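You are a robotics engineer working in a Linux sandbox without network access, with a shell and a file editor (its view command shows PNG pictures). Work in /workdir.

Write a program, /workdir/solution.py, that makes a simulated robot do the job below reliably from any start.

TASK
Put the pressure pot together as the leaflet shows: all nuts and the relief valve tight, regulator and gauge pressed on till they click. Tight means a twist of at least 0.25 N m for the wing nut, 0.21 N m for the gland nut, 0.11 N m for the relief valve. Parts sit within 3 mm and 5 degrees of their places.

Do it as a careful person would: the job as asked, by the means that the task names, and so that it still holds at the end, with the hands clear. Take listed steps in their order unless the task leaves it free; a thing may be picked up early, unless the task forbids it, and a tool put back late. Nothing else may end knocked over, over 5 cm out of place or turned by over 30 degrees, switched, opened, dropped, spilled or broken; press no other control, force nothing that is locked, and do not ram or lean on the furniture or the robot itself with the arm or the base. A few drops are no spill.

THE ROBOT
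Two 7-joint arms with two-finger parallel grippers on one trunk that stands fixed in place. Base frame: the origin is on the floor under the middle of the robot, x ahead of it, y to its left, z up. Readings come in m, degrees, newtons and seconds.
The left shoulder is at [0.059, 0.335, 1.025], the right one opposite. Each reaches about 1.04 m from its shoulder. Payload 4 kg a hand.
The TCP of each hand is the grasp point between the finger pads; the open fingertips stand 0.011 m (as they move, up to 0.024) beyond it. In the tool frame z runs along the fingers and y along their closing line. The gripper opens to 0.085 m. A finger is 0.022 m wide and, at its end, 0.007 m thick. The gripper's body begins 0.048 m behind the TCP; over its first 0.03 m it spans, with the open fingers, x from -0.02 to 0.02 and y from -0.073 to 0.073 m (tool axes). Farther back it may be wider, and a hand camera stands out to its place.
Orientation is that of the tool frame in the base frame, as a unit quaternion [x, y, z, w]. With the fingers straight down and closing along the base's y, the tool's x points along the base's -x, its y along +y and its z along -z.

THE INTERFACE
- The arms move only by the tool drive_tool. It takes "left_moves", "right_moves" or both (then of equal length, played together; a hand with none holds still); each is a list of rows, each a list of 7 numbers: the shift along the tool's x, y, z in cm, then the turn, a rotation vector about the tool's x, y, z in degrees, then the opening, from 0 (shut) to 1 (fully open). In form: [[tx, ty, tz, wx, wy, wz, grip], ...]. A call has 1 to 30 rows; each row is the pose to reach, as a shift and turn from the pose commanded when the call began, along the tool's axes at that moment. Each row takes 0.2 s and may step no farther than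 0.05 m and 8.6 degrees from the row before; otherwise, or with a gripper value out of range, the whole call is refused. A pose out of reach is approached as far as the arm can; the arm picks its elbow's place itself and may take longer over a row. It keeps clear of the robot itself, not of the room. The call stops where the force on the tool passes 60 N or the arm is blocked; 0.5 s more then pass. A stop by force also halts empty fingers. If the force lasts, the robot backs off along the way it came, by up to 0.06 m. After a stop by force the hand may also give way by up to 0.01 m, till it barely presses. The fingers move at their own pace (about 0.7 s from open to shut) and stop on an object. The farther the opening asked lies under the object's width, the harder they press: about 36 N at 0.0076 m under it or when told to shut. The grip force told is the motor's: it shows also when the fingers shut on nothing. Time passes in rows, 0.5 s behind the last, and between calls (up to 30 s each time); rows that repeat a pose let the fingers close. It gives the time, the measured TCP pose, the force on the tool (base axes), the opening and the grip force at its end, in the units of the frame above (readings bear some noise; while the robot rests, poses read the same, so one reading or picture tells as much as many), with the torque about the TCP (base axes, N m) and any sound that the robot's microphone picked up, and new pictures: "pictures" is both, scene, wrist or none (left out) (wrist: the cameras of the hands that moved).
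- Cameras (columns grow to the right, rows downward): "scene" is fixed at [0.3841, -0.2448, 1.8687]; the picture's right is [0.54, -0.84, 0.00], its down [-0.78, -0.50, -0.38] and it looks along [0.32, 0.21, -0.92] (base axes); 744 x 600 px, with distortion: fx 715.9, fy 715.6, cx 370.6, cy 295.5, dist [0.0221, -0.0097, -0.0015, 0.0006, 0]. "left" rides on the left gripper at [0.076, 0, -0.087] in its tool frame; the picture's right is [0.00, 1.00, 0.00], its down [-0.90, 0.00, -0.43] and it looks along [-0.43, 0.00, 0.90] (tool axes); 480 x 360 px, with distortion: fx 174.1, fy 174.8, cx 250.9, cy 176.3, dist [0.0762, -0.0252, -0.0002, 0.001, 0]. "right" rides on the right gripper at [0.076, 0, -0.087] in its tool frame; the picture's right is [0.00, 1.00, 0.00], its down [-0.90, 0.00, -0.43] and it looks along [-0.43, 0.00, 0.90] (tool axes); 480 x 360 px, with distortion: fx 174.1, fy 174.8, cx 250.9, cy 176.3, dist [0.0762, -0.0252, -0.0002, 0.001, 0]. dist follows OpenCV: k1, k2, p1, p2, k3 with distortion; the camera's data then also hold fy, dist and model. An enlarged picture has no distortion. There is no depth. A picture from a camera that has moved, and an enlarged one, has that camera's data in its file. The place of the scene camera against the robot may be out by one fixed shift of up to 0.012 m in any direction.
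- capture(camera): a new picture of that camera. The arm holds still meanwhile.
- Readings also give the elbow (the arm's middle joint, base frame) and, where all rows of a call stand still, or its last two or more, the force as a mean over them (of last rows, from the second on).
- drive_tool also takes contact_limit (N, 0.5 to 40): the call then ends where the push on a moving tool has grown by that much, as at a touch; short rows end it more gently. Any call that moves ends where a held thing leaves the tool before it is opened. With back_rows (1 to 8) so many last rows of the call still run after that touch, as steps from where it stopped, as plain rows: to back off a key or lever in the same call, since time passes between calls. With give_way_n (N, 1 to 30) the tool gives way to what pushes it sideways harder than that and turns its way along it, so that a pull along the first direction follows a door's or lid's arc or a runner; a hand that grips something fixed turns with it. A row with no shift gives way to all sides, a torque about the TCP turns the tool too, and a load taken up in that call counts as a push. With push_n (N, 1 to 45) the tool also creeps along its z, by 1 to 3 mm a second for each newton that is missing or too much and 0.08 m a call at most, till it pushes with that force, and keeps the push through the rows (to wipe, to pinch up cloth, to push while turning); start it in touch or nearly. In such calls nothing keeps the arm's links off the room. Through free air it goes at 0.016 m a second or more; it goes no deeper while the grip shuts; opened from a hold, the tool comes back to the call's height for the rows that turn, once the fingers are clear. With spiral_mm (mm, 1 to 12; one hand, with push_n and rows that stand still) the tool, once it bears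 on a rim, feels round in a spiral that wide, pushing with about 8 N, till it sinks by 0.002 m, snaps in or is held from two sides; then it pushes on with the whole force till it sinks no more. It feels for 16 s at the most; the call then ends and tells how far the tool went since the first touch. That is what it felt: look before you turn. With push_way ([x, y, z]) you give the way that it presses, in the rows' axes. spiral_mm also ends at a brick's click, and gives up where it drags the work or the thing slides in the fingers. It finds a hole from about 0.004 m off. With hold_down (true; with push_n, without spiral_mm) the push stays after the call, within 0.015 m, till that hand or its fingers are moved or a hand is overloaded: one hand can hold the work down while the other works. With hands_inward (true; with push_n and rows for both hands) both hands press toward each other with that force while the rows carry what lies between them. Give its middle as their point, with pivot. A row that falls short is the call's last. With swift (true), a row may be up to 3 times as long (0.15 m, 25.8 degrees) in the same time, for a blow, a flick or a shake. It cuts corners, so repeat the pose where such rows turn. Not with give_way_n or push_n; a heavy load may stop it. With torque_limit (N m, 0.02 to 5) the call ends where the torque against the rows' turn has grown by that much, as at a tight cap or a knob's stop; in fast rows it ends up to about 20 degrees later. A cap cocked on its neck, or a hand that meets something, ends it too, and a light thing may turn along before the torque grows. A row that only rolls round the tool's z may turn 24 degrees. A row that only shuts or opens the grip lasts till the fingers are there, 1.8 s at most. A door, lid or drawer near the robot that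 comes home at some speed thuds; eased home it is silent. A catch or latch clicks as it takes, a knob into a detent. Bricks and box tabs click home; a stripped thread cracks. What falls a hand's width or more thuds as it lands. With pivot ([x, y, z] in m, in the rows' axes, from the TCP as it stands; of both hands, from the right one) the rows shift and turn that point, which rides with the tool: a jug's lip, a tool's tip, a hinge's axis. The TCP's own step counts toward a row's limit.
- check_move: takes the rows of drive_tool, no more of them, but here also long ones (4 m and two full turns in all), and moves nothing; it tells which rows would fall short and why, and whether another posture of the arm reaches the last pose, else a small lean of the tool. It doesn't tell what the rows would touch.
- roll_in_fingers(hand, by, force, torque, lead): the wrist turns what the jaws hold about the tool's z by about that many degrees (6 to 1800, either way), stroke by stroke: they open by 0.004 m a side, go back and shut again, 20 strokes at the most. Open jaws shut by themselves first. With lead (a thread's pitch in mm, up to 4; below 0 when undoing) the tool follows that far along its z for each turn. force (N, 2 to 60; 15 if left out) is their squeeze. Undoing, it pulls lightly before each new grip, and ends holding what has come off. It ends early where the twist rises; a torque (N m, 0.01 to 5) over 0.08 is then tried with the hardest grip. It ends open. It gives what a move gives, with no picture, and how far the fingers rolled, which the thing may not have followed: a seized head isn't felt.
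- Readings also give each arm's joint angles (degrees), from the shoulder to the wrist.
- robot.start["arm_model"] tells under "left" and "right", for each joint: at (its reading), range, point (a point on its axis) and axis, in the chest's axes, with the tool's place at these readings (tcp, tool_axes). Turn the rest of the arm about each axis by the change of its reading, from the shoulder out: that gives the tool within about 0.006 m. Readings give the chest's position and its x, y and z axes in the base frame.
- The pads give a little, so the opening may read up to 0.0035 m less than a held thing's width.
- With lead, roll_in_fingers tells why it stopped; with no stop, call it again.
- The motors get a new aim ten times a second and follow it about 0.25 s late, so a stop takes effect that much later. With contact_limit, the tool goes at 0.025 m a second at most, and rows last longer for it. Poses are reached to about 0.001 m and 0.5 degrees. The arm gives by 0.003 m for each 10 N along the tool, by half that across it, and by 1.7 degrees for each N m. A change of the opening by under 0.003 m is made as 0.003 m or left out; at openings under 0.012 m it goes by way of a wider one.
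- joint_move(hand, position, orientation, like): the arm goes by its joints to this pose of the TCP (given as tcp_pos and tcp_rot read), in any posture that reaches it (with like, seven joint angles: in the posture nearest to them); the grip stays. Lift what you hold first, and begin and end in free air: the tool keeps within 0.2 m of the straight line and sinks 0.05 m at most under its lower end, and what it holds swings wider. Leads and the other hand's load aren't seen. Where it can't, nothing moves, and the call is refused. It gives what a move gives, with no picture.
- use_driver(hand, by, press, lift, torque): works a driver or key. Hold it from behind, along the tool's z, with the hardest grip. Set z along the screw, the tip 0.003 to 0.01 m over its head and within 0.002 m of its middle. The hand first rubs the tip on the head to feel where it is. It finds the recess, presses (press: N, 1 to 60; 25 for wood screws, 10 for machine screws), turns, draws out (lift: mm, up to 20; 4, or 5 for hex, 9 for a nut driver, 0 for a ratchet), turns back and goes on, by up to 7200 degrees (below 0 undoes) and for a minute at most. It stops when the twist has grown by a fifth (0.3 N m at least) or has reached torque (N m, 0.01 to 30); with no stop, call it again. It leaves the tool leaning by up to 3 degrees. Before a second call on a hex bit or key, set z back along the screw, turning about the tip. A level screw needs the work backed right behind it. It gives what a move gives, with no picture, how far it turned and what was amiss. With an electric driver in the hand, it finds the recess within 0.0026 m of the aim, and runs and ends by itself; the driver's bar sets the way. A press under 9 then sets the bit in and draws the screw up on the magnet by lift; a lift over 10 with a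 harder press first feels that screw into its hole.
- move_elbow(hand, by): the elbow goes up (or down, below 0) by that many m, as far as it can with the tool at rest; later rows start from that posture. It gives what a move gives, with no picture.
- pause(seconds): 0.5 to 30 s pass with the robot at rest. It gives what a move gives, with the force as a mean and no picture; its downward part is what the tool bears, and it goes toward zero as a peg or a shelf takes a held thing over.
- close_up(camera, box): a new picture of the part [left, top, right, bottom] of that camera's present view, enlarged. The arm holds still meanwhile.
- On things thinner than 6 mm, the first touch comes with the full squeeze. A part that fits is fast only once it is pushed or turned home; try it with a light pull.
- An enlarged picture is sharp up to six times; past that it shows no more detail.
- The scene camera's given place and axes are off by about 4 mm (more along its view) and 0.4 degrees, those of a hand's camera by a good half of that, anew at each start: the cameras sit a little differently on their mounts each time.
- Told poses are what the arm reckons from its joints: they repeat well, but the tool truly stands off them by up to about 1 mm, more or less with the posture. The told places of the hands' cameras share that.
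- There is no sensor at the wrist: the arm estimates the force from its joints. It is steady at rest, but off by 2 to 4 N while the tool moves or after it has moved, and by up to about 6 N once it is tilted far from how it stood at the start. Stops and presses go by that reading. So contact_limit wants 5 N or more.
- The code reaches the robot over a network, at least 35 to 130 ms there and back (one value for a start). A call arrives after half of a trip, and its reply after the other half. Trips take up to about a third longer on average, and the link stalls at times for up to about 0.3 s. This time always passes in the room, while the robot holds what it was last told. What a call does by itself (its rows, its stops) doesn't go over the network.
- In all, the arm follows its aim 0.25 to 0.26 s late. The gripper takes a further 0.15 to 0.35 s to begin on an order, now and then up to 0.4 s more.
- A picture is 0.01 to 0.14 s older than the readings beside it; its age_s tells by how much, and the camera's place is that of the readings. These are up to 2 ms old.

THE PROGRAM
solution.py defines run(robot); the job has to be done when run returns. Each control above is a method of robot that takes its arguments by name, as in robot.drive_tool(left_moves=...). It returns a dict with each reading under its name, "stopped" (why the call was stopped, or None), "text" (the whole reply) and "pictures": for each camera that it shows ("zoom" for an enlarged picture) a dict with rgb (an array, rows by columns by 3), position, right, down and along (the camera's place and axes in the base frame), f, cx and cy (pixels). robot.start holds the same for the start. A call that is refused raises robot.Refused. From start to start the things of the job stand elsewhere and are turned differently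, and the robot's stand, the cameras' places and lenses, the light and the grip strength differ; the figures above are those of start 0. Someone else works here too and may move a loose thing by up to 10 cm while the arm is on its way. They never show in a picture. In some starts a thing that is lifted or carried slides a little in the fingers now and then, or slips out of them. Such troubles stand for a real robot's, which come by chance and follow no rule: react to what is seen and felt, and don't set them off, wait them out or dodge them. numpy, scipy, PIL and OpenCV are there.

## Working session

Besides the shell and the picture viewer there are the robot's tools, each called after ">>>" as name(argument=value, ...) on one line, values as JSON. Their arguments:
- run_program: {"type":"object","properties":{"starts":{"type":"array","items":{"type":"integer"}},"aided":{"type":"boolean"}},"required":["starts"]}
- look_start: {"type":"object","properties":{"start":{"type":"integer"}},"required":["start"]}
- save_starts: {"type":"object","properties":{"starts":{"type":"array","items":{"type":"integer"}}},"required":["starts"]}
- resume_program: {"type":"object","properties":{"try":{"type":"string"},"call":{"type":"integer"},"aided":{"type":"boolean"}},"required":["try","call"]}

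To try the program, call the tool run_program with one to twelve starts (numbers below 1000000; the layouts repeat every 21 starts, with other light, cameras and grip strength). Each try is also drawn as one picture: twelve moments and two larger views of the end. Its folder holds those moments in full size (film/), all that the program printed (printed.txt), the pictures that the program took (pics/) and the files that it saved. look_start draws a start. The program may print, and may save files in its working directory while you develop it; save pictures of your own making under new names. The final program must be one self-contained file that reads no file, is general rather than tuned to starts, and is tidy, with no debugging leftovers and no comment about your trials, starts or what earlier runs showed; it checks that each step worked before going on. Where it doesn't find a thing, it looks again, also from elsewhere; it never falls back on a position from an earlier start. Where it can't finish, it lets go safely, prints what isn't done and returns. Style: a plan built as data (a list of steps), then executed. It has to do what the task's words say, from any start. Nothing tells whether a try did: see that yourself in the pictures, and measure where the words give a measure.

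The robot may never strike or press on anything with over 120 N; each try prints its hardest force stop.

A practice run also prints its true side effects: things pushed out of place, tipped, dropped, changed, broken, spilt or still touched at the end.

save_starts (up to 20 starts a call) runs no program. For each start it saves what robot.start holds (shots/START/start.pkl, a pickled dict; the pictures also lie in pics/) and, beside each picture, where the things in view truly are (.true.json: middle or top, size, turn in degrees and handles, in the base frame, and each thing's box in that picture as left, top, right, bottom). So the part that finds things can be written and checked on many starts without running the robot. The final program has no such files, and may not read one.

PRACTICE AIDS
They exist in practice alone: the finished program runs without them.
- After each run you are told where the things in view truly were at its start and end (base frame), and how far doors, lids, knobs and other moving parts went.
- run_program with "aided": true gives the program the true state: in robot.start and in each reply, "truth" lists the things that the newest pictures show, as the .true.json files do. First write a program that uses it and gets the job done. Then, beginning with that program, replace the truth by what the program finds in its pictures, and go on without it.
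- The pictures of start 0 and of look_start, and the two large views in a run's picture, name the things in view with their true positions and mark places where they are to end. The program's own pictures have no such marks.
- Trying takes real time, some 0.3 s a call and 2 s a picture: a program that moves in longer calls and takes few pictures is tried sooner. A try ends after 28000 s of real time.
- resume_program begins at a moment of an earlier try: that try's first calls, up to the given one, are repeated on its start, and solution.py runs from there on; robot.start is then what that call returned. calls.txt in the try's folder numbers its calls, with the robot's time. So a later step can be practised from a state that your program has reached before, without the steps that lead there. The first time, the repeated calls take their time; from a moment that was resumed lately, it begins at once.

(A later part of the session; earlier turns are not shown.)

>>> run_program(starts=[180,181,182,183,184,185,186,187,188,189,190,191], aided=false)

```text
start 180: the program ran to its end; ended at 1689 s after 949 calls; force stops 0; side effects: none; picture: runs/045_start180/film.png
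truly, at the start (base frame, m): pressure pot middle [0.744, -0.01, 0.803], turned -76.0 degrees; pot liner middle [0.716, -0.213, 0.787], turned -100.0 degrees; lid gasket middle [0.764, -0.394, 0.754], turned -80.0 degrees; pot lid middle [0.768, 0.259, 0.757], turned -86.0 degrees; pick-up tube middle [0.554, 0.366, 0.824], turned -92.0 degrees; clamp washer middle [0.528, -0.219, 0.758], turned -84.0 degrees; clamp washer middle [0.536, -0.284, 0.758], turned -84.0 degrees; clamp washer middle [0.543, -0.349, 0.758], turned -84.0 degrees; wing nut middle [0.583, -0.213, 0.758], turned -84.0 degrees; wing nut middle [0.59, -0.278, 0.758], turned -84.0 degrees; wing nut middle [0.598, -0.342, 0.758], turned -84.0 degrees; gland nut middle [0.552, 0.303, 0.756], turned -92.0 degrees; relief valve middle [0.551, 0.251, 0.766], turned -92.0 degrees; air regulator middle [0.549, 0.203, 0.777], turned -92.0 degrees; air gauge middle [0.547, 0.136, 0.766], turned -92.0 degrees; nut board middle [0.563, -0.281, 0.748], turned -84.0 degrees
truly, at the end (base frame, m): pressure pot middle [0.552, -0.022, 0.803], turned -126.0 degrees; pot liner middle [0.553, -0.022, 0.792], turned -123.0 degrees; lid gasket middle [0.552, -0.021, 0.842], turned -70.0 degrees; pot lid middle [0.553, -0.021, 0.861], turned -126.0 degrees; pick-up tube middle [0.552, -0.021, 0.832], turned -143.0 degrees; clamp washer middle [0.62, -0.071, 0.852], turned -123.0 degrees; clamp washer middle [0.561, 0.061, 0.852], turned 132.0 degrees; clamp washer middle [0.477, -0.055, 0.852], turned -104.0 degrees; wing nut middle [0.619, -0.071, 0.864], turned 132.0 degrees; wing nut middle [0.561, 0.061, 0.864], turned 72.0 degrees; wing nut middle [0.476, -0.055, 0.864], turned 30.0 degrees; gland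 nut middle [0.553, -0.022, 0.878], turned -16.0 degrees; relief valve middle [0.516, 0.006, 0.876], turned -39.0 degrees; air regulator middle [0.598, 0.0, 0.887], turned -125.0 degrees; air gauge middle [0.55, -0.066, 0.876], turned -127.0 degrees; fittings block middle [0.55, 0.246, 0.762], turned -92.0 degrees
the pressure pot is put together

start 181: the program ran to its end; ended at 1665 s after 986 calls; force stops 0; side effects: none; picture: runs/045_start181/film.png
truly, at the start (base frame, m): pressure pot middle [0.748, -0.004, 0.803], turned -84.0 degrees; pot liner middle [0.784, -0.206, 0.787], turned -117.0 degrees; lid gasket middle [0.722, -0.424, 0.754], turned -92.0 degrees; pot lid middle [0.762, 0.254, 0.757], turned -94.0 degrees; pick-up tube middle [0.575, 0.328, 0.824], turned -93.0 degrees; clamp washer middle [0.542, -0.183, 0.758], turned -92.0 degrees; clamp washer middle [0.539, -0.248, 0.758], turned -92.0 degrees; clamp washer middle [0.537, -0.313, 0.758], turned -92.0 degrees; wing nut middle [0.597, -0.186, 0.758], turned -92.0 degrees; wing nut middle [0.594, -0.251, 0.758], turned -92.0 degrees; wing nut middle [0.591, -0.316, 0.758], turned -92.0 degrees; gland nut middle [0.572, 0.265, 0.756], turned -93.0 degrees; relief valve middle [0.569, 0.213, 0.766], turned -93.0 degrees; air regulator middle [0.567, 0.165, 0.777], turned -93.0 degrees; air gauge middle [0.564, 0.098, 0.766], turned -93.0 degrees; nut board middle [0.567, -0.249, 0.748], turned -92.0 degrees
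truly, at the end (base frame, m): pressure pot middle [0.566, -0.032, 0.803], turned -123.0 degrees; pot liner middle [0.565, -0.032, 0.792], turned -118.0 degrees; lid gasket middle [0.565, -0.031, 0.842], turned -95.0 degrees; pot lid middle [0.566, -0.032, 0.861], turned -123.0 degrees; pick-up tube middle [0.567, -0.032, 0.832], turned -142.0 degrees; clamp washer middle [0.635, -0.078, 0.852], turned -126.0 degrees; clamp washer middle [0.571, 0.051, 0.852], turned -99.0 degrees; clamp washer middle [0.492, -0.069, 0.852], turned -112.0 degrees; wing nut middle [0.635, -0.077, 0.864], turned -22.0 degrees; wing nut middle [0.57, 0.051, 0.864], turned -108.0 degrees; wing nut middle [0.492, -0.069, 0.864], turned -160.0 degrees; gland nut middle [0.566, -0.032, 0.878], turned -15.0 degrees; relief valve middle [0.528, -0.007, 0.876], turned -37.0 degrees; air regulator middle [0.611, -0.008, 0.887], turned -122.0 degrees; air gauge middle [0.566, -0.077, 0.876], turned -124.0 degrees; fittings block middle [0.569, 0.208, 0.762], turned -93.0 degrees
the pressure pot is put together

start 182: the program ran to its end; ended at 1604 s after 973 calls; force stops 0; side effects: none; picture: runs/045_start182/film.png
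truly, at the start (base frame, m): pressure pot middle [0.761, 0.02, 0.803], turned -77.0 degrees; pot liner middle [0.796, -0.203, 0.787], turned -115.0 degrees; lid gasket middle [0.761, -0.416, 0.754], turned -108.0 degrees; pot lid middle [0.766, 0.27, 0.757], turned -73.0 degrees; pick-up tube middle [0.587, 0.42, 0.824], turned -93.0 degrees; clamp washer middle [0.554, -0.191, 0.758], turned -94.0 degrees; clamp washer middle [0.549, -0.256, 0.758], turned -94.0 degrees; clamp washer middle [0.544, -0.321, 0.758], turned -94.0 degrees; wing nut middle [0.609, -0.196, 0.758], turned -94.0 degrees; wing nut middle [0.604, -0.26, 0.758], turned -94.0 degrees; wing nut middle [0.599, -0.325, 0.758], turned -94.0 degrees; gland nut middle [0.583, 0.357, 0.756], turned -93.0 degrees; relief valve middle [0.58, 0.305, 0.766], turned -93.0 degrees; air regulator middle [0.578, 0.256, 0.777], turned -93.0 degrees; air gauge middle [0.574, 0.19, 0.766], turned -93.0 degrees; nut board middle [0.577, -0.258, 0.748], turned -94.0 degrees
truly, at the end (base frame, m): pressure pot middle [0.562, -0.025, 0.803], turned -103.0 degrees; pot liner middle [0.563, -0.025, 0.792], turned -130.0 degrees; lid gasket middle [0.561, -0.025, 0.842], turned -75.0 degrees; pot lid middle [0.563, -0.025, 0.861], turned -103.0 degrees; pick-up tube middle [0.563, -0.025, 0.832], turned -151.0 degrees; clamp washer middle [0.643, -0.044, 0.852], turned -123.0 degrees; clamp washer middle [0.538, 0.054, 0.852], turned 139.0 degrees; clamp washer middle [0.506, -0.085, 0.852], turned -106.0 degrees; wing nut middle [0.643, -0.043, 0.864], turned 157.0 degrees; wing nut middle [0.538, 0.054, 0.864], turned -89.0 degrees; wing nut middle [0.506, -0.086, 0.864], turned 39.0 degrees; gland nut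 middle [0.563, -0.025, 0.878], turned -112.0 degrees; relief valve middle [0.518, -0.014, 0.876], turned -91.0 degrees; air regulator middle [0.596, 0.013, 0.887], turned -102.0 degrees; air gauge middle [0.578, -0.067, 0.876], turned -103.0 degrees; fittings block middle [0.58, 0.3, 0.762], turned -93.0 degrees
trouble: the wing nut isn't where it was
the pressure pot is put together

start 183: the program ran to its end; ended at 1610 s after 980 calls; force stops 0; side effects: none; picture: runs/045_start183/film.png
truly, at the start (base frame, m): pressure pot middle [0.68, -0.006, 0.803], turned -96.0 degrees; pot liner middle [0.746, -0.206, 0.787], turned -100.0 degrees; lid gasket middle [0.757, -0.421, 0.754], turned -120.0 degrees; pot lid middle [0.753, 0.296, 0.757], turned -83.0 degrees; pick-up tube middle [0.583, 0.384, 0.824], turned -96.0 degrees; clamp washer middle [0.54, -0.199, 0.758], turned -85.0 degrees; clamp washer middle [0.545, -0.264, 0.758], turned -85.0 degrees; clamp washer middle [0.55, -0.329, 0.758], turned -85.0 degrees; wing nut middle [0.595, -0.195, 0.758], turned -85.0 degrees; wing nut middle [0.6, -0.259, 0.758], turned -85.0 degrees; wing nut middle [0.605, -0.324, 0.758], turned -85.0 degrees; gland nut middle [0.576, 0.321, 0.756], turned -96.0 degrees; relief valve middle [0.571, 0.27, 0.766], turned -96.0 degrees; air regulator middle [0.565, 0.221, 0.777], turned -96.0 degrees; air gauge middle [0.558, 0.155, 0.766], turned -96.0 degrees; nut board middle [0.573, -0.262, 0.748], turned -85.0 degrees
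truly, at the end (base frame, m): pressure pot middle [0.567, -0.014, 0.803], turned -129.0 degrees; pot liner middle [0.566, -0.015, 0.792], turned -65.0 degrees; lid gasket middle [0.566, -0.013, 0.842], turned -98.0 degrees; pot lid middle [0.567, -0.013, 0.861], turned -129.0 degrees; pick-up tube middle [0.567, -0.013, 0.832], turned -136.0 degrees; clamp washer middle [0.632, -0.066, 0.852], turned -113.0 degrees; clamp washer middle [0.579, 0.068, 0.852], turned -98.0 degrees; clamp washer middle [0.49, -0.044, 0.852], turned -91.0 degrees; wing nut middle [0.631, -0.066, 0.864], turned 133.0 degrees; wing nut middle [0.579, 0.068, 0.864], turned -83.0 degrees; wing nut middle [0.489, -0.044, 0.864], turned 48.0 degrees; gland nut middle [0.567, -0.013, 0.878], turned -113.0 degrees; relief valve middle [0.531, 0.016, 0.876], turned -45.0 degrees; air regulator middle [0.613, 0.007, 0.887], turned -128.0 degrees; air gauge middle [0.562, -0.058, 0.876], turned -129.0 degrees; fittings block middle [0.57, 0.265, 0.762], turned -96.0 degrees
the pressure pot is put together

start 184: the program ran to its end; ended at 1765 s after 1081 calls; force stops 0; side effects: none; picture: runs/045_start184/film.png
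truly, at the start (base frame, m): pressure pot middle [0.714, -0.023, 0.803], turned -95.0 degrees; pot liner middle [0.743, -0.218, 0.787], turned -87.0 degrees; lid gasket middle [0.758, -0.423, 0.754], turned -73.0 degrees; pot lid middle [0.799, 0.267, 0.757], turned -91.0 degrees; pick-up tube middle [0.57, 0.37, 0.824], turned -81.0 degrees; clamp washer middle [0.559, -0.184, 0.758], turned -96.0 degrees; clamp washer middle [0.552, -0.249, 0.758], turned -96.0 degrees; clamp washer middle [0.545, -0.314, 0.758], turned -96.0 degrees; wing nut middle [0.614, -0.19, 0.758], turned -96.0 degrees; wing nut middle [0.606, -0.255, 0.758], turned -96.0 degrees; wing nut middle [0.599, -0.32, 0.758], turned -96.0 degrees; gland nut middle [0.581, 0.308, 0.756], turned -81.0 degrees; relief valve middle [0.589, 0.257, 0.766], turned -81.0 degrees; air regulator middle [0.597, 0.209, 0.777], turned -81.0 degrees; air gauge middle [0.607, 0.143, 0.766], turned -81.0 degrees; nut board middle [0.58, -0.252, 0.748], turned -96.0 degrees
truly, at the end (base frame, m): pressure pot middle [0.572, -0.007, 0.803], turned -132.0 degrees; pot liner middle [0.571, -0.006, 0.792], turned -123.0 degrees; lid gasket middle [0.571, -0.007, 0.842], turned -84.0 degrees; pot lid middle [0.571, -0.007, 0.861], turned -132.0 degrees; pick-up tube middle [0.572, -0.007, 0.832], turned -123.0 degrees; clamp washer middle [0.634, -0.063, 0.852], turned -120.0 degrees; clamp washer middle [0.589, 0.074, 0.852], turned -102.0 degrees; clamp washer middle [0.494, -0.033, 0.852], turned -112.0 degrees; wing nut middle [0.634, -0.062, 0.864], turned 153.0 degrees; wing nut middle [0.589, 0.074, 0.864], turned -91.0 degrees; wing nut middle [0.493, -0.033, 0.864], turned 26.0 degrees; gland nut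 middle [0.571, -0.007, 0.878], turned 3.0 degrees; relief valve middle [0.537, 0.024, 0.876], turned -50.0 degrees; air regulator middle [0.619, 0.01, 0.887], turned -131.0 degrees; air gauge middle [0.564, -0.051, 0.876], turned -132.0 degrees; fittings block middle [0.59, 0.252, 0.762], turned -81.0 degrees
trouble: the wing nut isn't where it was
trouble: the gauge slid in the fingers
the pressure pot is put together

start 185: the program ran to its end; ended at 1549 s after 952 calls; force stops 0; side effects: none; picture: runs/045_start185/film.png
truly, at the start (base frame, m): pressure pot middle [0.764, 0.017, 0.803], turned -93.0 degrees; pot liner middle [0.869, -0.199, 0.787], turned -75.0 degrees; lid gasket middle [0.748, -0.393, 0.754], turned -87.0 degrees; pot lid middle [0.764, 0.289, 0.757], turned -104.0 degrees; pick-up tube middle [0.584, 0.376, 0.824], turned -90.0 degrees; clamp washer middle [0.543, -0.2, 0.758], turned -83.0 degrees; clamp washer middle [0.551, -0.264, 0.758], turned -83.0 degrees; clamp washer middle [0.56, -0.329, 0.758], turned -83.0 degrees; wing nut middle [0.598, -0.193, 0.758], turned -83.0 degrees; wing nut middle [0.606, -0.257, 0.758], turned -83.0 degrees; wing nut middle [0.614, -0.322, 0.758], turned -83.0 degrees; gland nut middle [0.583, 0.313, 0.756], turned -90.0 degrees; relief valve middle [0.583, 0.261, 0.766], turned -90.0 degrees; air regulator middle [0.583, 0.213, 0.777], turned -90.0 degrees; air gauge middle [0.583, 0.146, 0.766], turned -90.0 degrees; fittings block middle [0.583, 0.256, 0.762], turned -90.0 degrees
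truly, at the end (base frame, m): pressure pot middle [0.561, -0.005, 0.803], turned -135.0 degrees; pot liner middle [0.562, -0.004, 0.792], turned -93.0 degrees; lid gasket middle [0.56, -0.005, 0.842], turned -87.0 degrees; pot lid middle [0.561, -0.006, 0.861], turned -135.0 degrees; pick-up tube middle [0.561, -0.006, 0.832], turned -150.0 degrees; clamp washer middle [0.62, -0.064, 0.852], turned -116.0 degrees; clamp washer middle [0.582, 0.075, 0.852], turned -100.0 degrees; clamp washer middle [0.481, -0.027, 0.852], turned -96.0 degrees; wing nut middle [0.62, -0.063, 0.864], turned 153.0 degrees; wing nut middle [0.583, 0.075, 0.864], turned -138.0 degrees; wing nut middle [0.481, -0.026, 0.864], turned 21.0 degrees; gland nut middle [0.561, -0.006, 0.878], turned -23.0 degrees; relief valve middle [0.529, 0.027, 0.876], turned -45.0 degrees; air regulator middle [0.61, 0.009, 0.887], turned -134.0 degrees; air gauge middle [0.551, -0.049, 0.876], turned -136.0 degrees; fittings block middle [0.583, 0.256, 0.762], turned -90.0 degrees
the pressure pot is put together

start 186: the program ran to its end; ended at 1649 s after 995 calls; force stops 0; side effects: none; picture: runs/045_start186/film.png
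truly, at the start (base frame, m): pressure pot middle [0.68, -0.018, 0.803], turned -82.0 degrees; pot liner middle [0.755, -0.213, 0.787], turned -85.0 degrees; lid gasket middle [0.827, -0.379, 0.754], turned -85.0 degrees; pot lid middle [0.826, 0.257, 0.757], turned -85.0 degrees; pick-up tube middle [0.595, 0.432, 0.824], turned -75.0 degrees; clamp washer middle [0.558, -0.212, 0.758], turned -84.0 degrees; clamp washer middle [0.564, -0.277, 0.758], turned -84.0 degrees; clamp washer middle [0.571, -0.342, 0.758], turned -84.0 degrees; wing nut middle [0.612, -0.207, 0.758], turned -84.0 degrees; wing nut middle [0.619, -0.271, 0.758], turned -84.0 degrees; wing nut middle [0.626, -0.336, 0.758], turned -84.0 degrees; gland nut middle [0.611, 0.371, 0.756], turned -75.0 degrees; relief valve middle [0.625, 0.321, 0.766], turned -75.0 degrees; air regulator middle [0.637, 0.274, 0.777], turned -75.0 degrees; air gauge middle [0.655, 0.21, 0.766], turned -75.0 degrees; fittings block middle [0.626, 0.316, 0.762], turned -75.0 degrees
truly, at the end (base frame, m): pressure pot middle [0.583, -0.013, 0.803], turned -106.0 degrees; pot liner middle [0.583, -0.014, 0.792], turned -161.0 degrees; lid gasket middle [0.582, -0.012, 0.842], turned -29.0 degrees; pot lid middle [0.583, -0.012, 0.861], turned -106.0 degrees; pick-up tube middle [0.583, -0.012, 0.832], turned -136.0 degrees; clamp washer middle [0.663, -0.036, 0.852], turned -105.0 degrees; clamp washer middle [0.563, 0.068, 0.852], turned 158.0 degrees; clamp washer middle [0.523, -0.069, 0.852], turned -83.0 degrees; wing nut middle [0.663, -0.036, 0.864], turned 151.0 degrees; wing nut middle [0.564, 0.068, 0.864], turned -60.0 degrees; wing nut middle [0.523, -0.07, 0.864], turned 38.0 degrees; gland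 nut middle [0.583, -0.012, 0.878], turned -9.0 degrees; relief valve middle [0.539, 0.001, 0.876], turned -16.0 degrees; air regulator middle [0.619, 0.024, 0.887], turned -106.0 degrees; air gauge middle [0.596, -0.055, 0.876], turned -107.0 degrees; fittings block middle [0.626, 0.316, 0.762], turned -75.0 degrees
trouble: the washer slid in the fingers
the pressure pot is put together

start 187: the program ran to its end; ended at 1684 s after 1022 calls; force stops 0; side effects: none; picture: runs/045_start187/film.png
truly, at the start (base frame, m): pressure pot middle [0.763, -0.016, 0.803], turned -101.0 degrees; pot liner middle [0.765, -0.219, 0.787], turned -87.0 degrees; lid gasket middle [0.806, -0.386, 0.754], turned -86.0 degrees; pot lid middle [0.757, 0.216, 0.757], turned -93.0 degrees; pick-up tube middle [0.604, 0.43, 0.824], turned -95.0 degrees; clamp washer middle [0.587, -0.193, 0.758], turned -88.0 degrees; clamp washer middle [0.59, -0.258, 0.758], turned -88.0 degrees; clamp washer middle [0.592, -0.323, 0.758], turned -88.0 degrees; wing nut middle [0.642, -0.191, 0.758], turned -88.0 degrees; wing nut middle [0.645, -0.256, 0.758], turned -88.0 degrees; wing nut middle [0.647, -0.321, 0.758], turned -88.0 degrees; gland nut middle [0.599, 0.367, 0.756], turned -95.0 degrees; relief valve middle [0.595, 0.315, 0.766], turned -95.0 degrees; air regulator middle [0.591, 0.267, 0.777], turned -95.0 degrees; air gauge middle [0.586, 0.201, 0.766], turned -95.0 degrees; nut board middle [0.618, -0.257, 0.748], turned -88.0 degrees
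truly, at the end (base frame, m): pressure pot middle [0.572, -0.007, 0.803], turned -119.0 degrees; pot liner middle [0.572, -0.008, 0.792], turned -12.0 degrees; lid gasket middle [0.571, -0.007, 0.842], turned 5.0 degrees; pot lid middle [0.572, -0.007, 0.861], turned -119.0 degrees; pick-up tube middle [0.573, -0.007, 0.832], turned -139.0 degrees; clamp washer middle [0.645, -0.047, 0.852], turned -89.0 degrees; clamp washer middle [0.571, 0.076, 0.852], turned -89.0 degrees; clamp washer middle [0.501, -0.05, 0.852], turned -71.0 degrees; wing nut middle [0.644, -0.047, 0.864], turned 172.0 degrees; wing nut middle [0.571, 0.076, 0.864], turned -80.0 degrees; wing nut middle [0.501, -0.05, 0.864], turned 54.0 degrees; gland nut middle [0.572, -0.007, 0.878], turned -103.0 degrees; relief valve middle [0.532, 0.015, 0.876], turned -109.0 degrees; air regulator middle [0.615, 0.02, 0.887], turned -118.0 degrees; air gauge middle [0.575, -0.052, 0.876], turned -120.0 degrees; fittings block middle [0.594, 0.31, 0.762], turned -95.0 degrees
the pressure pot is put together

start 188: the program ran to its end; ended at 1630 s after 980 calls; force stops 0; side effects: none; picture: runs/045_start188/film.png
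truly, at the start (base frame, m): pressure pot middle [0.695, -0.003, 0.803], turned -82.0 degrees; pot liner middle [0.818, -0.215, 0.787], turned -93.0 degrees; lid gasket middle [0.817, -0.414, 0.754], turned -78.0 degrees; pot lid middle [0.762, 0.263, 0.757], turned -79.0 degrees; pick-up tube middle [0.585, 0.429, 0.824], turned -88.0 degrees; clamp washer middle [0.551, -0.207, 0.758], turned -88.0 degrees; clamp washer middle [0.554, -0.272, 0.758], turned -88.0 degrees; clamp washer middle [0.556, -0.337, 0.758], turned -88.0 degrees; wing nut middle [0.606, -0.205, 0.758], turned -88.0 degrees; wing nut middle [0.609, -0.27, 0.758], turned -88.0 degrees; wing nut middle [0.611, -0.335, 0.758], turned -88.0 degrees; gland nut middle [0.587, 0.366, 0.756], turned -88.0 degrees; relief valve middle [0.589, 0.314, 0.766], turned -88.0 degrees; air regulator middle [0.59, 0.265, 0.777], turned -88.0 degrees; air gauge middle [0.592, 0.199, 0.766], turned -88.0 degrees; fittings block middle [0.589, 0.309, 0.762], turned -88.0 degrees
truly, at the end (base frame, m): pressure pot middle [0.571, -0.019, 0.803], turned -111.0 degrees; pot liner middle [0.571, -0.02, 0.792], turned -84.0 degrees; lid gasket middle [0.57, -0.019, 0.842], turned -158.0 degrees; pot lid middle [0.571, -0.02, 0.861], turned -111.0 degrees; pick-up tube middle [0.571, -0.02, 0.832], turned -155.0 degrees; clamp washer middle [0.649, -0.05, 0.852], turned -111.0 degrees; clamp washer middle [0.558, 0.062, 0.852], turned 136.0 degrees; clamp washer middle [0.506, -0.071, 0.852], turned -80.0 degrees; wing nut middle [0.648, -0.049, 0.864], turned 149.0 degrees; wing nut middle [0.558, 0.063, 0.864], turned -96.0 degrees; wing nut middle [0.506, -0.071, 0.864], turned 44.0 degrees; gland nut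 middle [0.571, -0.02, 0.878], turned -29.0 degrees; relief valve middle [0.528, -0.003, 0.876], turned -35.0 degrees; air regulator middle [0.61, 0.013, 0.887], turned -111.0 degrees; air gauge middle [0.58, -0.064, 0.876], turned -112.0 degrees; fittings block middle [0.589, 0.309, 0.762], turned -88.0 degrees
trouble: the regulator slid in the fingers
the pressure pot is put together

start 189: the program ran to its end; ended at 1733 s after 1030 calls; force stops 0; side effects: none; picture: runs/045_start189/film.png
truly, at the start (base frame, m): pressure pot middle [0.706, -0.014, 0.803], turned -100.0 degrees; pot liner middle [0.755, -0.214, 0.787], turned -103.0 degrees; lid gasket middle [0.812, -0.411, 0.754], turned -69.0 degrees; pot lid middle [0.787, 0.264, 0.757], turned -114.0 degrees; pick-up tube middle [0.569, 0.38, 0.824], turned -90.0 degrees; clamp washer middle [0.554, -0.224, 0.758], turned -83.0 degrees; clamp washer middle [0.561, -0.289, 0.758], turned -83.0 degrees; clamp washer middle [0.568, -0.354, 0.758], turned -83.0 degrees; wing nut middle [0.608, -0.218, 0.758], turned -83.0 degrees; wing nut middle [0.616, -0.283, 0.758], turned -83.0 degrees; wing nut middle [0.623, -0.347, 0.758], turned -83.0 degrees; gland nut middle [0.569, 0.317, 0.756], turned -90.0 degrees; relief valve middle [0.569, 0.265, 0.766], turned -90.0 degrees; air regulator middle [0.568, 0.217, 0.777], turned -90.0 degrees; air gauge middle [0.568, 0.15, 0.766], turned -90.0 degrees; nut board middle [0.589, -0.286, 0.748], turned -83.0 degrees
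truly, at the end (base frame, m): pressure pot middle [0.584, -0.013, 0.803], turned -134.0 degrees; pot liner middle [0.584, -0.013, 0.792], turned -165.0 degrees; lid gasket middle [0.583, -0.014, 0.842], turned 9.0 degrees; pot lid middle [0.584, -0.012, 0.861], turned -134.0 degrees; pick-up tube middle [0.584, -0.012, 0.832], turned -135.0 degrees; clamp washer middle [0.644, -0.072, 0.852], turned -102.0 degrees; clamp washer middle [0.605, 0.067, 0.852], turned -75.0 degrees; clamp washer middle [0.504, -0.036, 0.852], turned 15.0 degrees; wing nut middle [0.643, -0.071, 0.864], turned 156.0 degrees; wing nut middle [0.604, 0.067, 0.864], turned 76.0 degrees; wing nut middle [0.504, -0.036, 0.864], turned 42.0 degrees; gland nut middle [0.584, -0.012, 0.878], turned -12.0 degrees; relief valve middle [0.551, 0.02, 0.876], turned -45.0 degrees; air regulator middle [0.632, 0.002, 0.887], turned -134.0 degrees; air gauge middle [0.574, -0.056, 0.876], turned -135.0 degrees; fittings block middle [0.568, 0.26, 0.762], turned -90.0 degrees
trouble: the washer slipped out of the fingers
the pressure pot is put together

start 190: the program ran to its end; ended at 1574 s after 945 calls; force stops 0; side effects: none; picture: runs/045_start190/film.png
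truly, at the start (base frame, m): pressure pot middle [0.672, -0.01, 0.803], turned -75.0 degrees; pot liner middle [0.815, -0.222, 0.787], turned -91.0 degrees; lid gasket middle [0.789, -0.395, 0.754], turned -97.0 degrees; pot lid middle [0.779, 0.258, 0.757], turned -88.0 degrees; pick-up tube middle [0.626, 0.429, 0.824], turned -94.0 degrees; clamp washer middle [0.557, -0.217, 0.758], turned -80.0 degrees; clamp washer middle [0.569, -0.281, 0.758], turned -80.0 degrees; clamp washer middle [0.581, -0.345, 0.758], turned -80.0 degrees; wing nut middle [0.612, -0.207, 0.758], turned -80.0 degrees; wing nut middle [0.623, -0.271, 0.758], turned -80.0 degrees; wing nut middle [0.635, -0.335, 0.758], turned -80.0 degrees; gland nut middle [0.622, 0.366, 0.756], turned -94.0 degrees; relief valve middle [0.618, 0.314, 0.766], turned -94.0 degrees; air regulator middle [0.615, 0.266, 0.777], turned -94.0 degrees; air gauge middle [0.611, 0.199, 0.766], turned -94.0 degrees; fittings block middle [0.618, 0.309, 0.762], turned -94.0 degrees
truly, at the end (base frame, m): pressure pot middle [0.584, -0.026, 0.803], turned -105.0 degrees; pot liner middle [0.585, -0.025, 0.792], turned -124.0 degrees; lid gasket middle [0.583, -0.025, 0.842], turned -142.0 degrees; pot lid middle [0.585, -0.026, 0.861], turned -105.0 degrees; pick-up tube middle [0.585, -0.026, 0.832], turned -154.0 degrees; clamp washer middle [0.665, -0.048, 0.852], turned -99.0 degrees; clamp washer middle [0.563, 0.055, 0.852], turned -60.0 degrees; clamp washer middle [0.525, -0.084, 0.852], turned -76.0 degrees; wing nut middle [0.664, -0.048, 0.864], turned 166.0 degrees; wing nut middle [0.563, 0.055, 0.864], turned 81.0 degrees; wing nut middle [0.525, -0.084, 0.864], turned 10.0 degrees; gland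 nut middle [0.585, -0.026, 0.878], turned -113.0 degrees; relief valve middle [0.541, -0.014, 0.876], turned -94.0 degrees; air regulator middle [0.62, 0.01, 0.887], turned -105.0 degrees; air gauge middle [0.598, -0.069, 0.876], turned -106.0 degrees; fittings block middle [0.618, 0.309, 0.762], turned -94.0 degrees
the pressure pot is put together

start 191: the program ran to its end; ended at 1737 s after 1103 calls; force stops 0; side effects: none; picture: runs/045_start191/film.png
truly, at the start (base frame, m): pressure pot middle [0.684, -0.013, 0.803], turned -80.0 degrees; pot liner middle [0.776, -0.209, 0.787], turned -93.0 degrees; lid gasket middle [0.811, -0.389, 0.754], turned -100.0 degrees; pot lid middle [0.774, 0.227, 0.757], turned -79.0 degrees; pick-up tube middle [0.598, 0.385, 0.824], turned -104.0 degrees; clamp washer middle [0.555, -0.216, 0.758], turned -98.0 degrees; clamp washer middle [0.546, -0.281, 0.758], turned -98.0 degrees; clamp washer middle [0.537, -0.345, 0.758], turned -98.0 degrees; wing nut middle [0.609, -0.224, 0.758], turned -98.0 degrees; wing nut middle [0.6, -0.288, 0.758], turned -98.0 degrees; wing nut middle [0.591, -0.353, 0.758], turned -98.0 degrees; gland nut middle [0.583, 0.324, 0.756], turned -104.0 degrees; relief valve middle [0.571, 0.274, 0.766], turned -104.0 degrees; air regulator middle [0.559, 0.226, 0.777], turned -104.0 degrees; air gauge middle [0.543, 0.162, 0.766], turned -104.0 degrees; nut board middle [0.574, -0.285, 0.748], turned -98.0 degrees
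truly, at the end (base frame, m): pressure pot middle [0.562, -0.007, 0.803], turned -128.0 degrees; pot liner middle [0.563, -0.006, 0.792], turned -57.0 degrees; lid gasket middle [0.562, -0.006, 0.842], turned -71.0 degrees; pot lid middle [0.562, -0.007, 0.861], turned -128.0 degrees; pick-up tube middle [0.562, -0.006, 0.832], turned -157.0 degrees; clamp washer middle [0.628, -0.059, 0.852], turned -133.0 degrees; clamp washer middle [0.573, 0.075, 0.852], turned 58.0 degrees; clamp washer middle [0.486, -0.038, 0.852], turned -121.0 degrees; wing nut middle [0.628, -0.058, 0.864], turned 108.0 degrees; wing nut middle [0.574, 0.075, 0.864], turned -82.0 degrees; wing nut middle [0.485, -0.039, 0.864], turned -142.0 degrees; gland nut middle [0.562, -0.007, 0.878], turned -128.0 degrees; relief valve middle [0.526, 0.022, 0.876], turned -127.0 degrees; air regulator middle [0.609, 0.014, 0.887], turned -126.0 degrees; air gauge middle [0.558, -0.051, 0.876], turned -130.0 degrees; fittings block middle [0.569, 0.269, 0.762], turned -104.0 degrees
trouble: the gasket slipped out of the fingers
trouble: the wing nut doesn't go on
the pressure pot is put together
```

View /workdir/runs/045_start191/film.png

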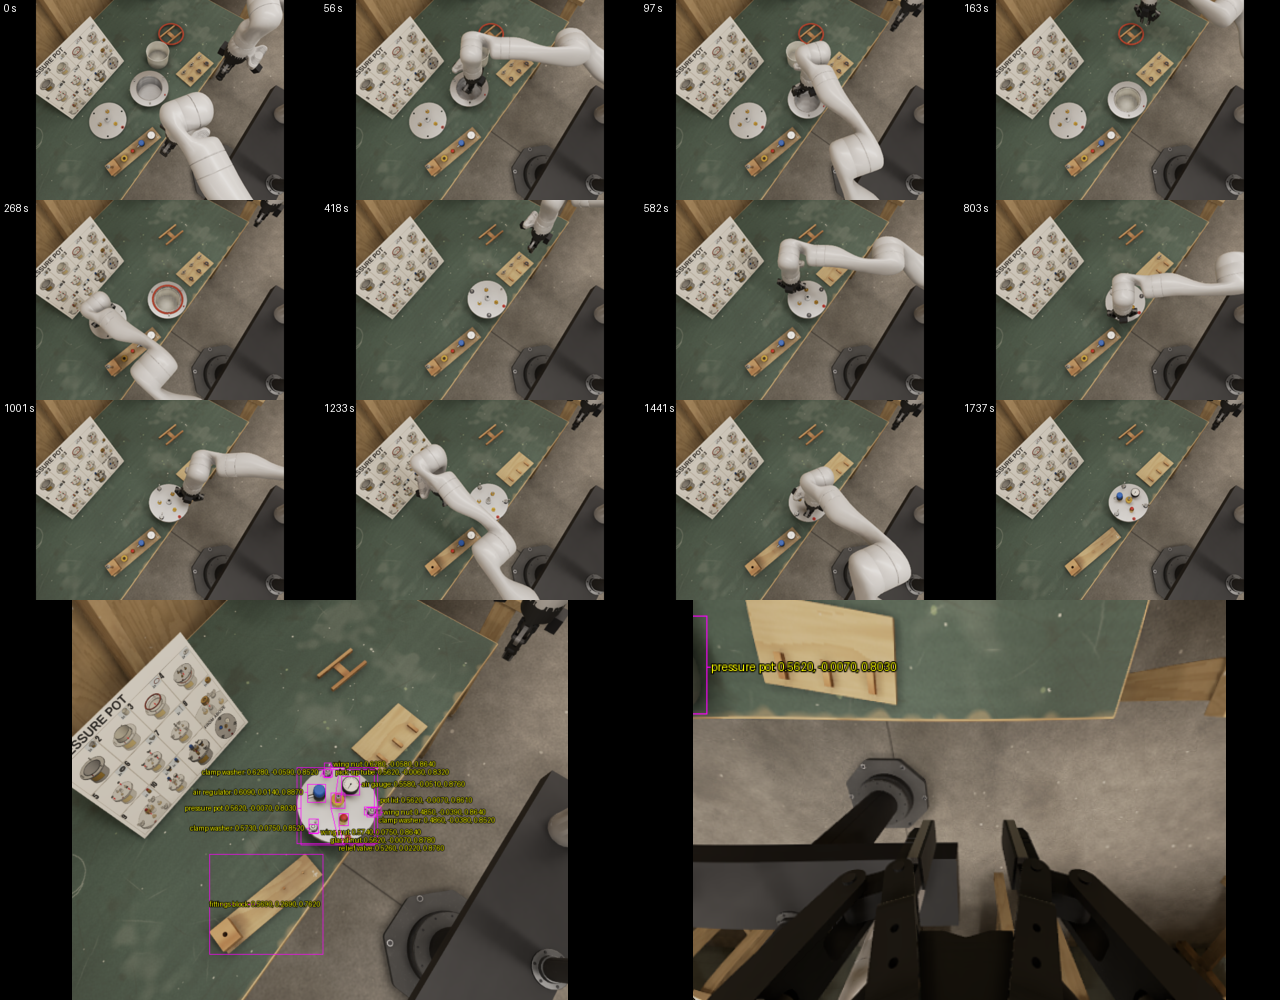

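```bash
cd /workdir && cp solution.py dev/solution_045.py && ls runs/045_start191 runs/045_start191/film
```

```text
runs/045_start191:
calls.txt
film
film.png
pics
printed.txt
solution.py

runs/045_start191/film:
00_0s.png
01_56s.png
02_97s.png
03_163s.png
04_268s.png
05_418s.png
06_582s.png
07_803s.png
08_1001s.png
09_1233s.png
10_1441s.png
11_1737s.png
```

```bash
cd /workdir && head -c 1500 runs/045_start191/calls.txt; echo; tail -n 30 runs/045_start191/calls.txt | cut -c1-220; cat runs/045_start191/printed.txt; ls runs/045_start191/pics | wc -l; ls runs/045_start191/pics | tail -5
```

```text
1 4.8 s drive_tool
2 6.9 s drive_tool
3 8.0 s pause
4 8.0 s close_up
5 11.0 s close_up
6 13.4 s close_up
7 16.0 s close_up
8 20.1 s close_up
9 27.8 s drive_tool
10 29.9 s drive_tool
11 30.9 s pause
12 31.0 s close_up
13 33.1 s close_up
14 36.0 s close_up
15 38.2 s close_up
16 41.4 s close_up
17 47.2 s drive_tool
18 49.5 s drive_tool
19 50.6 s pause
20 50.6 s close_up
21 55.8 s drive_tool
22 56.5 s drive_tool
23 57.5 s pause
24 57.6 s close_up
25 60.4 s drive_tool
26 64.6 s drive_tool
27 65.6 s pause
28 66.4 s drive_tool
29 67.4 s pause
30 68.3 s drive_tool
31 70.3 s drive_tool
32 71.3 s pause
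33 71.4 s close_up
34 73.6 s drive_tool
35 74.6 s pause
36 74.7 s close_up
37 78.0 s drive_tool
38 79.1 s pause
39 79.1 s close_up
40 82.5 s drive_tool
41 83.5 s pause
42 83.6 s close_up
43 86.9 s drive_tool
44 88.0 s pause
45 88.0 s close_up
46 89.1 s drive_tool
47 92.6 s drive_tool
48 96.5 s drive_tool
49 97.6 s pause
50 97.6 s close_up
51 101.1 s drive_tool
52 102.2 s pause
53 102.2 s close_up
54 105.6 s drive_tool
55 106.6 s pause
56 106.6 s close_up
57 110.0 s drive_tool
58 111.0 s pause
59 111.1 s close_up
60 115.1 s drive_tool
61 119.5 s drive_tool
62 122.6 s drive_tool
63 123.7 s pause
64 123.7 s close_up
65 124.6 s drive_tool
66 125.6 s pause
67 125.6 s close_up
68 127.6 s drive_tool
69 128.8 s drive_tool
70 129.8 s pause
71 129.8 s close_up
72 131.1 s drive_tool
73 132.2 s drive_tool
74 135.3 s drive_tool
75 137.1 s drive_tool
76 139.6 s drive_tool
77 140.6 s pause
78 140.7 s c
1074 1711.1 s drive_tool
1075 1712.2 s pause
1076 1712.2 s close_up
1077 1712.4 s close_up
1078 1712.5 s close_up
1079 1713.5 s drive_tool
1080 1714.2 s drive_tool
1081 1715.4 s drive_tool
1082 1716.1 s drive_tool
1083 1717.3 s drive_tool
1084 1718.4 s drive_tool
1085 1719.5 s drive_tool
1086 1720.5 s pause
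1087 1720.6 s close_up
1088 1720.8 s close_up
1089 1722.0 s drive_tool
1090 1722.9 s drive_tool
1091 1724.6 s drive_tool
1092 1725.8 s drive_tool
1093 1726.6 s drive_tool
1094 1727.4 s drive_tool
1095 1728.2 s drive_tool
1096 1728.9 s drive_tool
1097 1730.1 s drive_tool
1098 1731.1 s drive_tool
1099 1731.8 s drive_tool
1100 1732.9 s pause
1101 1732.9 s close_up
1102 1733.1 s close_up
1103 1737.2 s drive_tool
trouble: the gasket slipped out of the fingers
trouble: the wing nut doesn't go on
the pressure pot is put together
466
989_zoom.png
995_zoom.json
995_zoom.png
998_zoom.json
998_zoom.png
```

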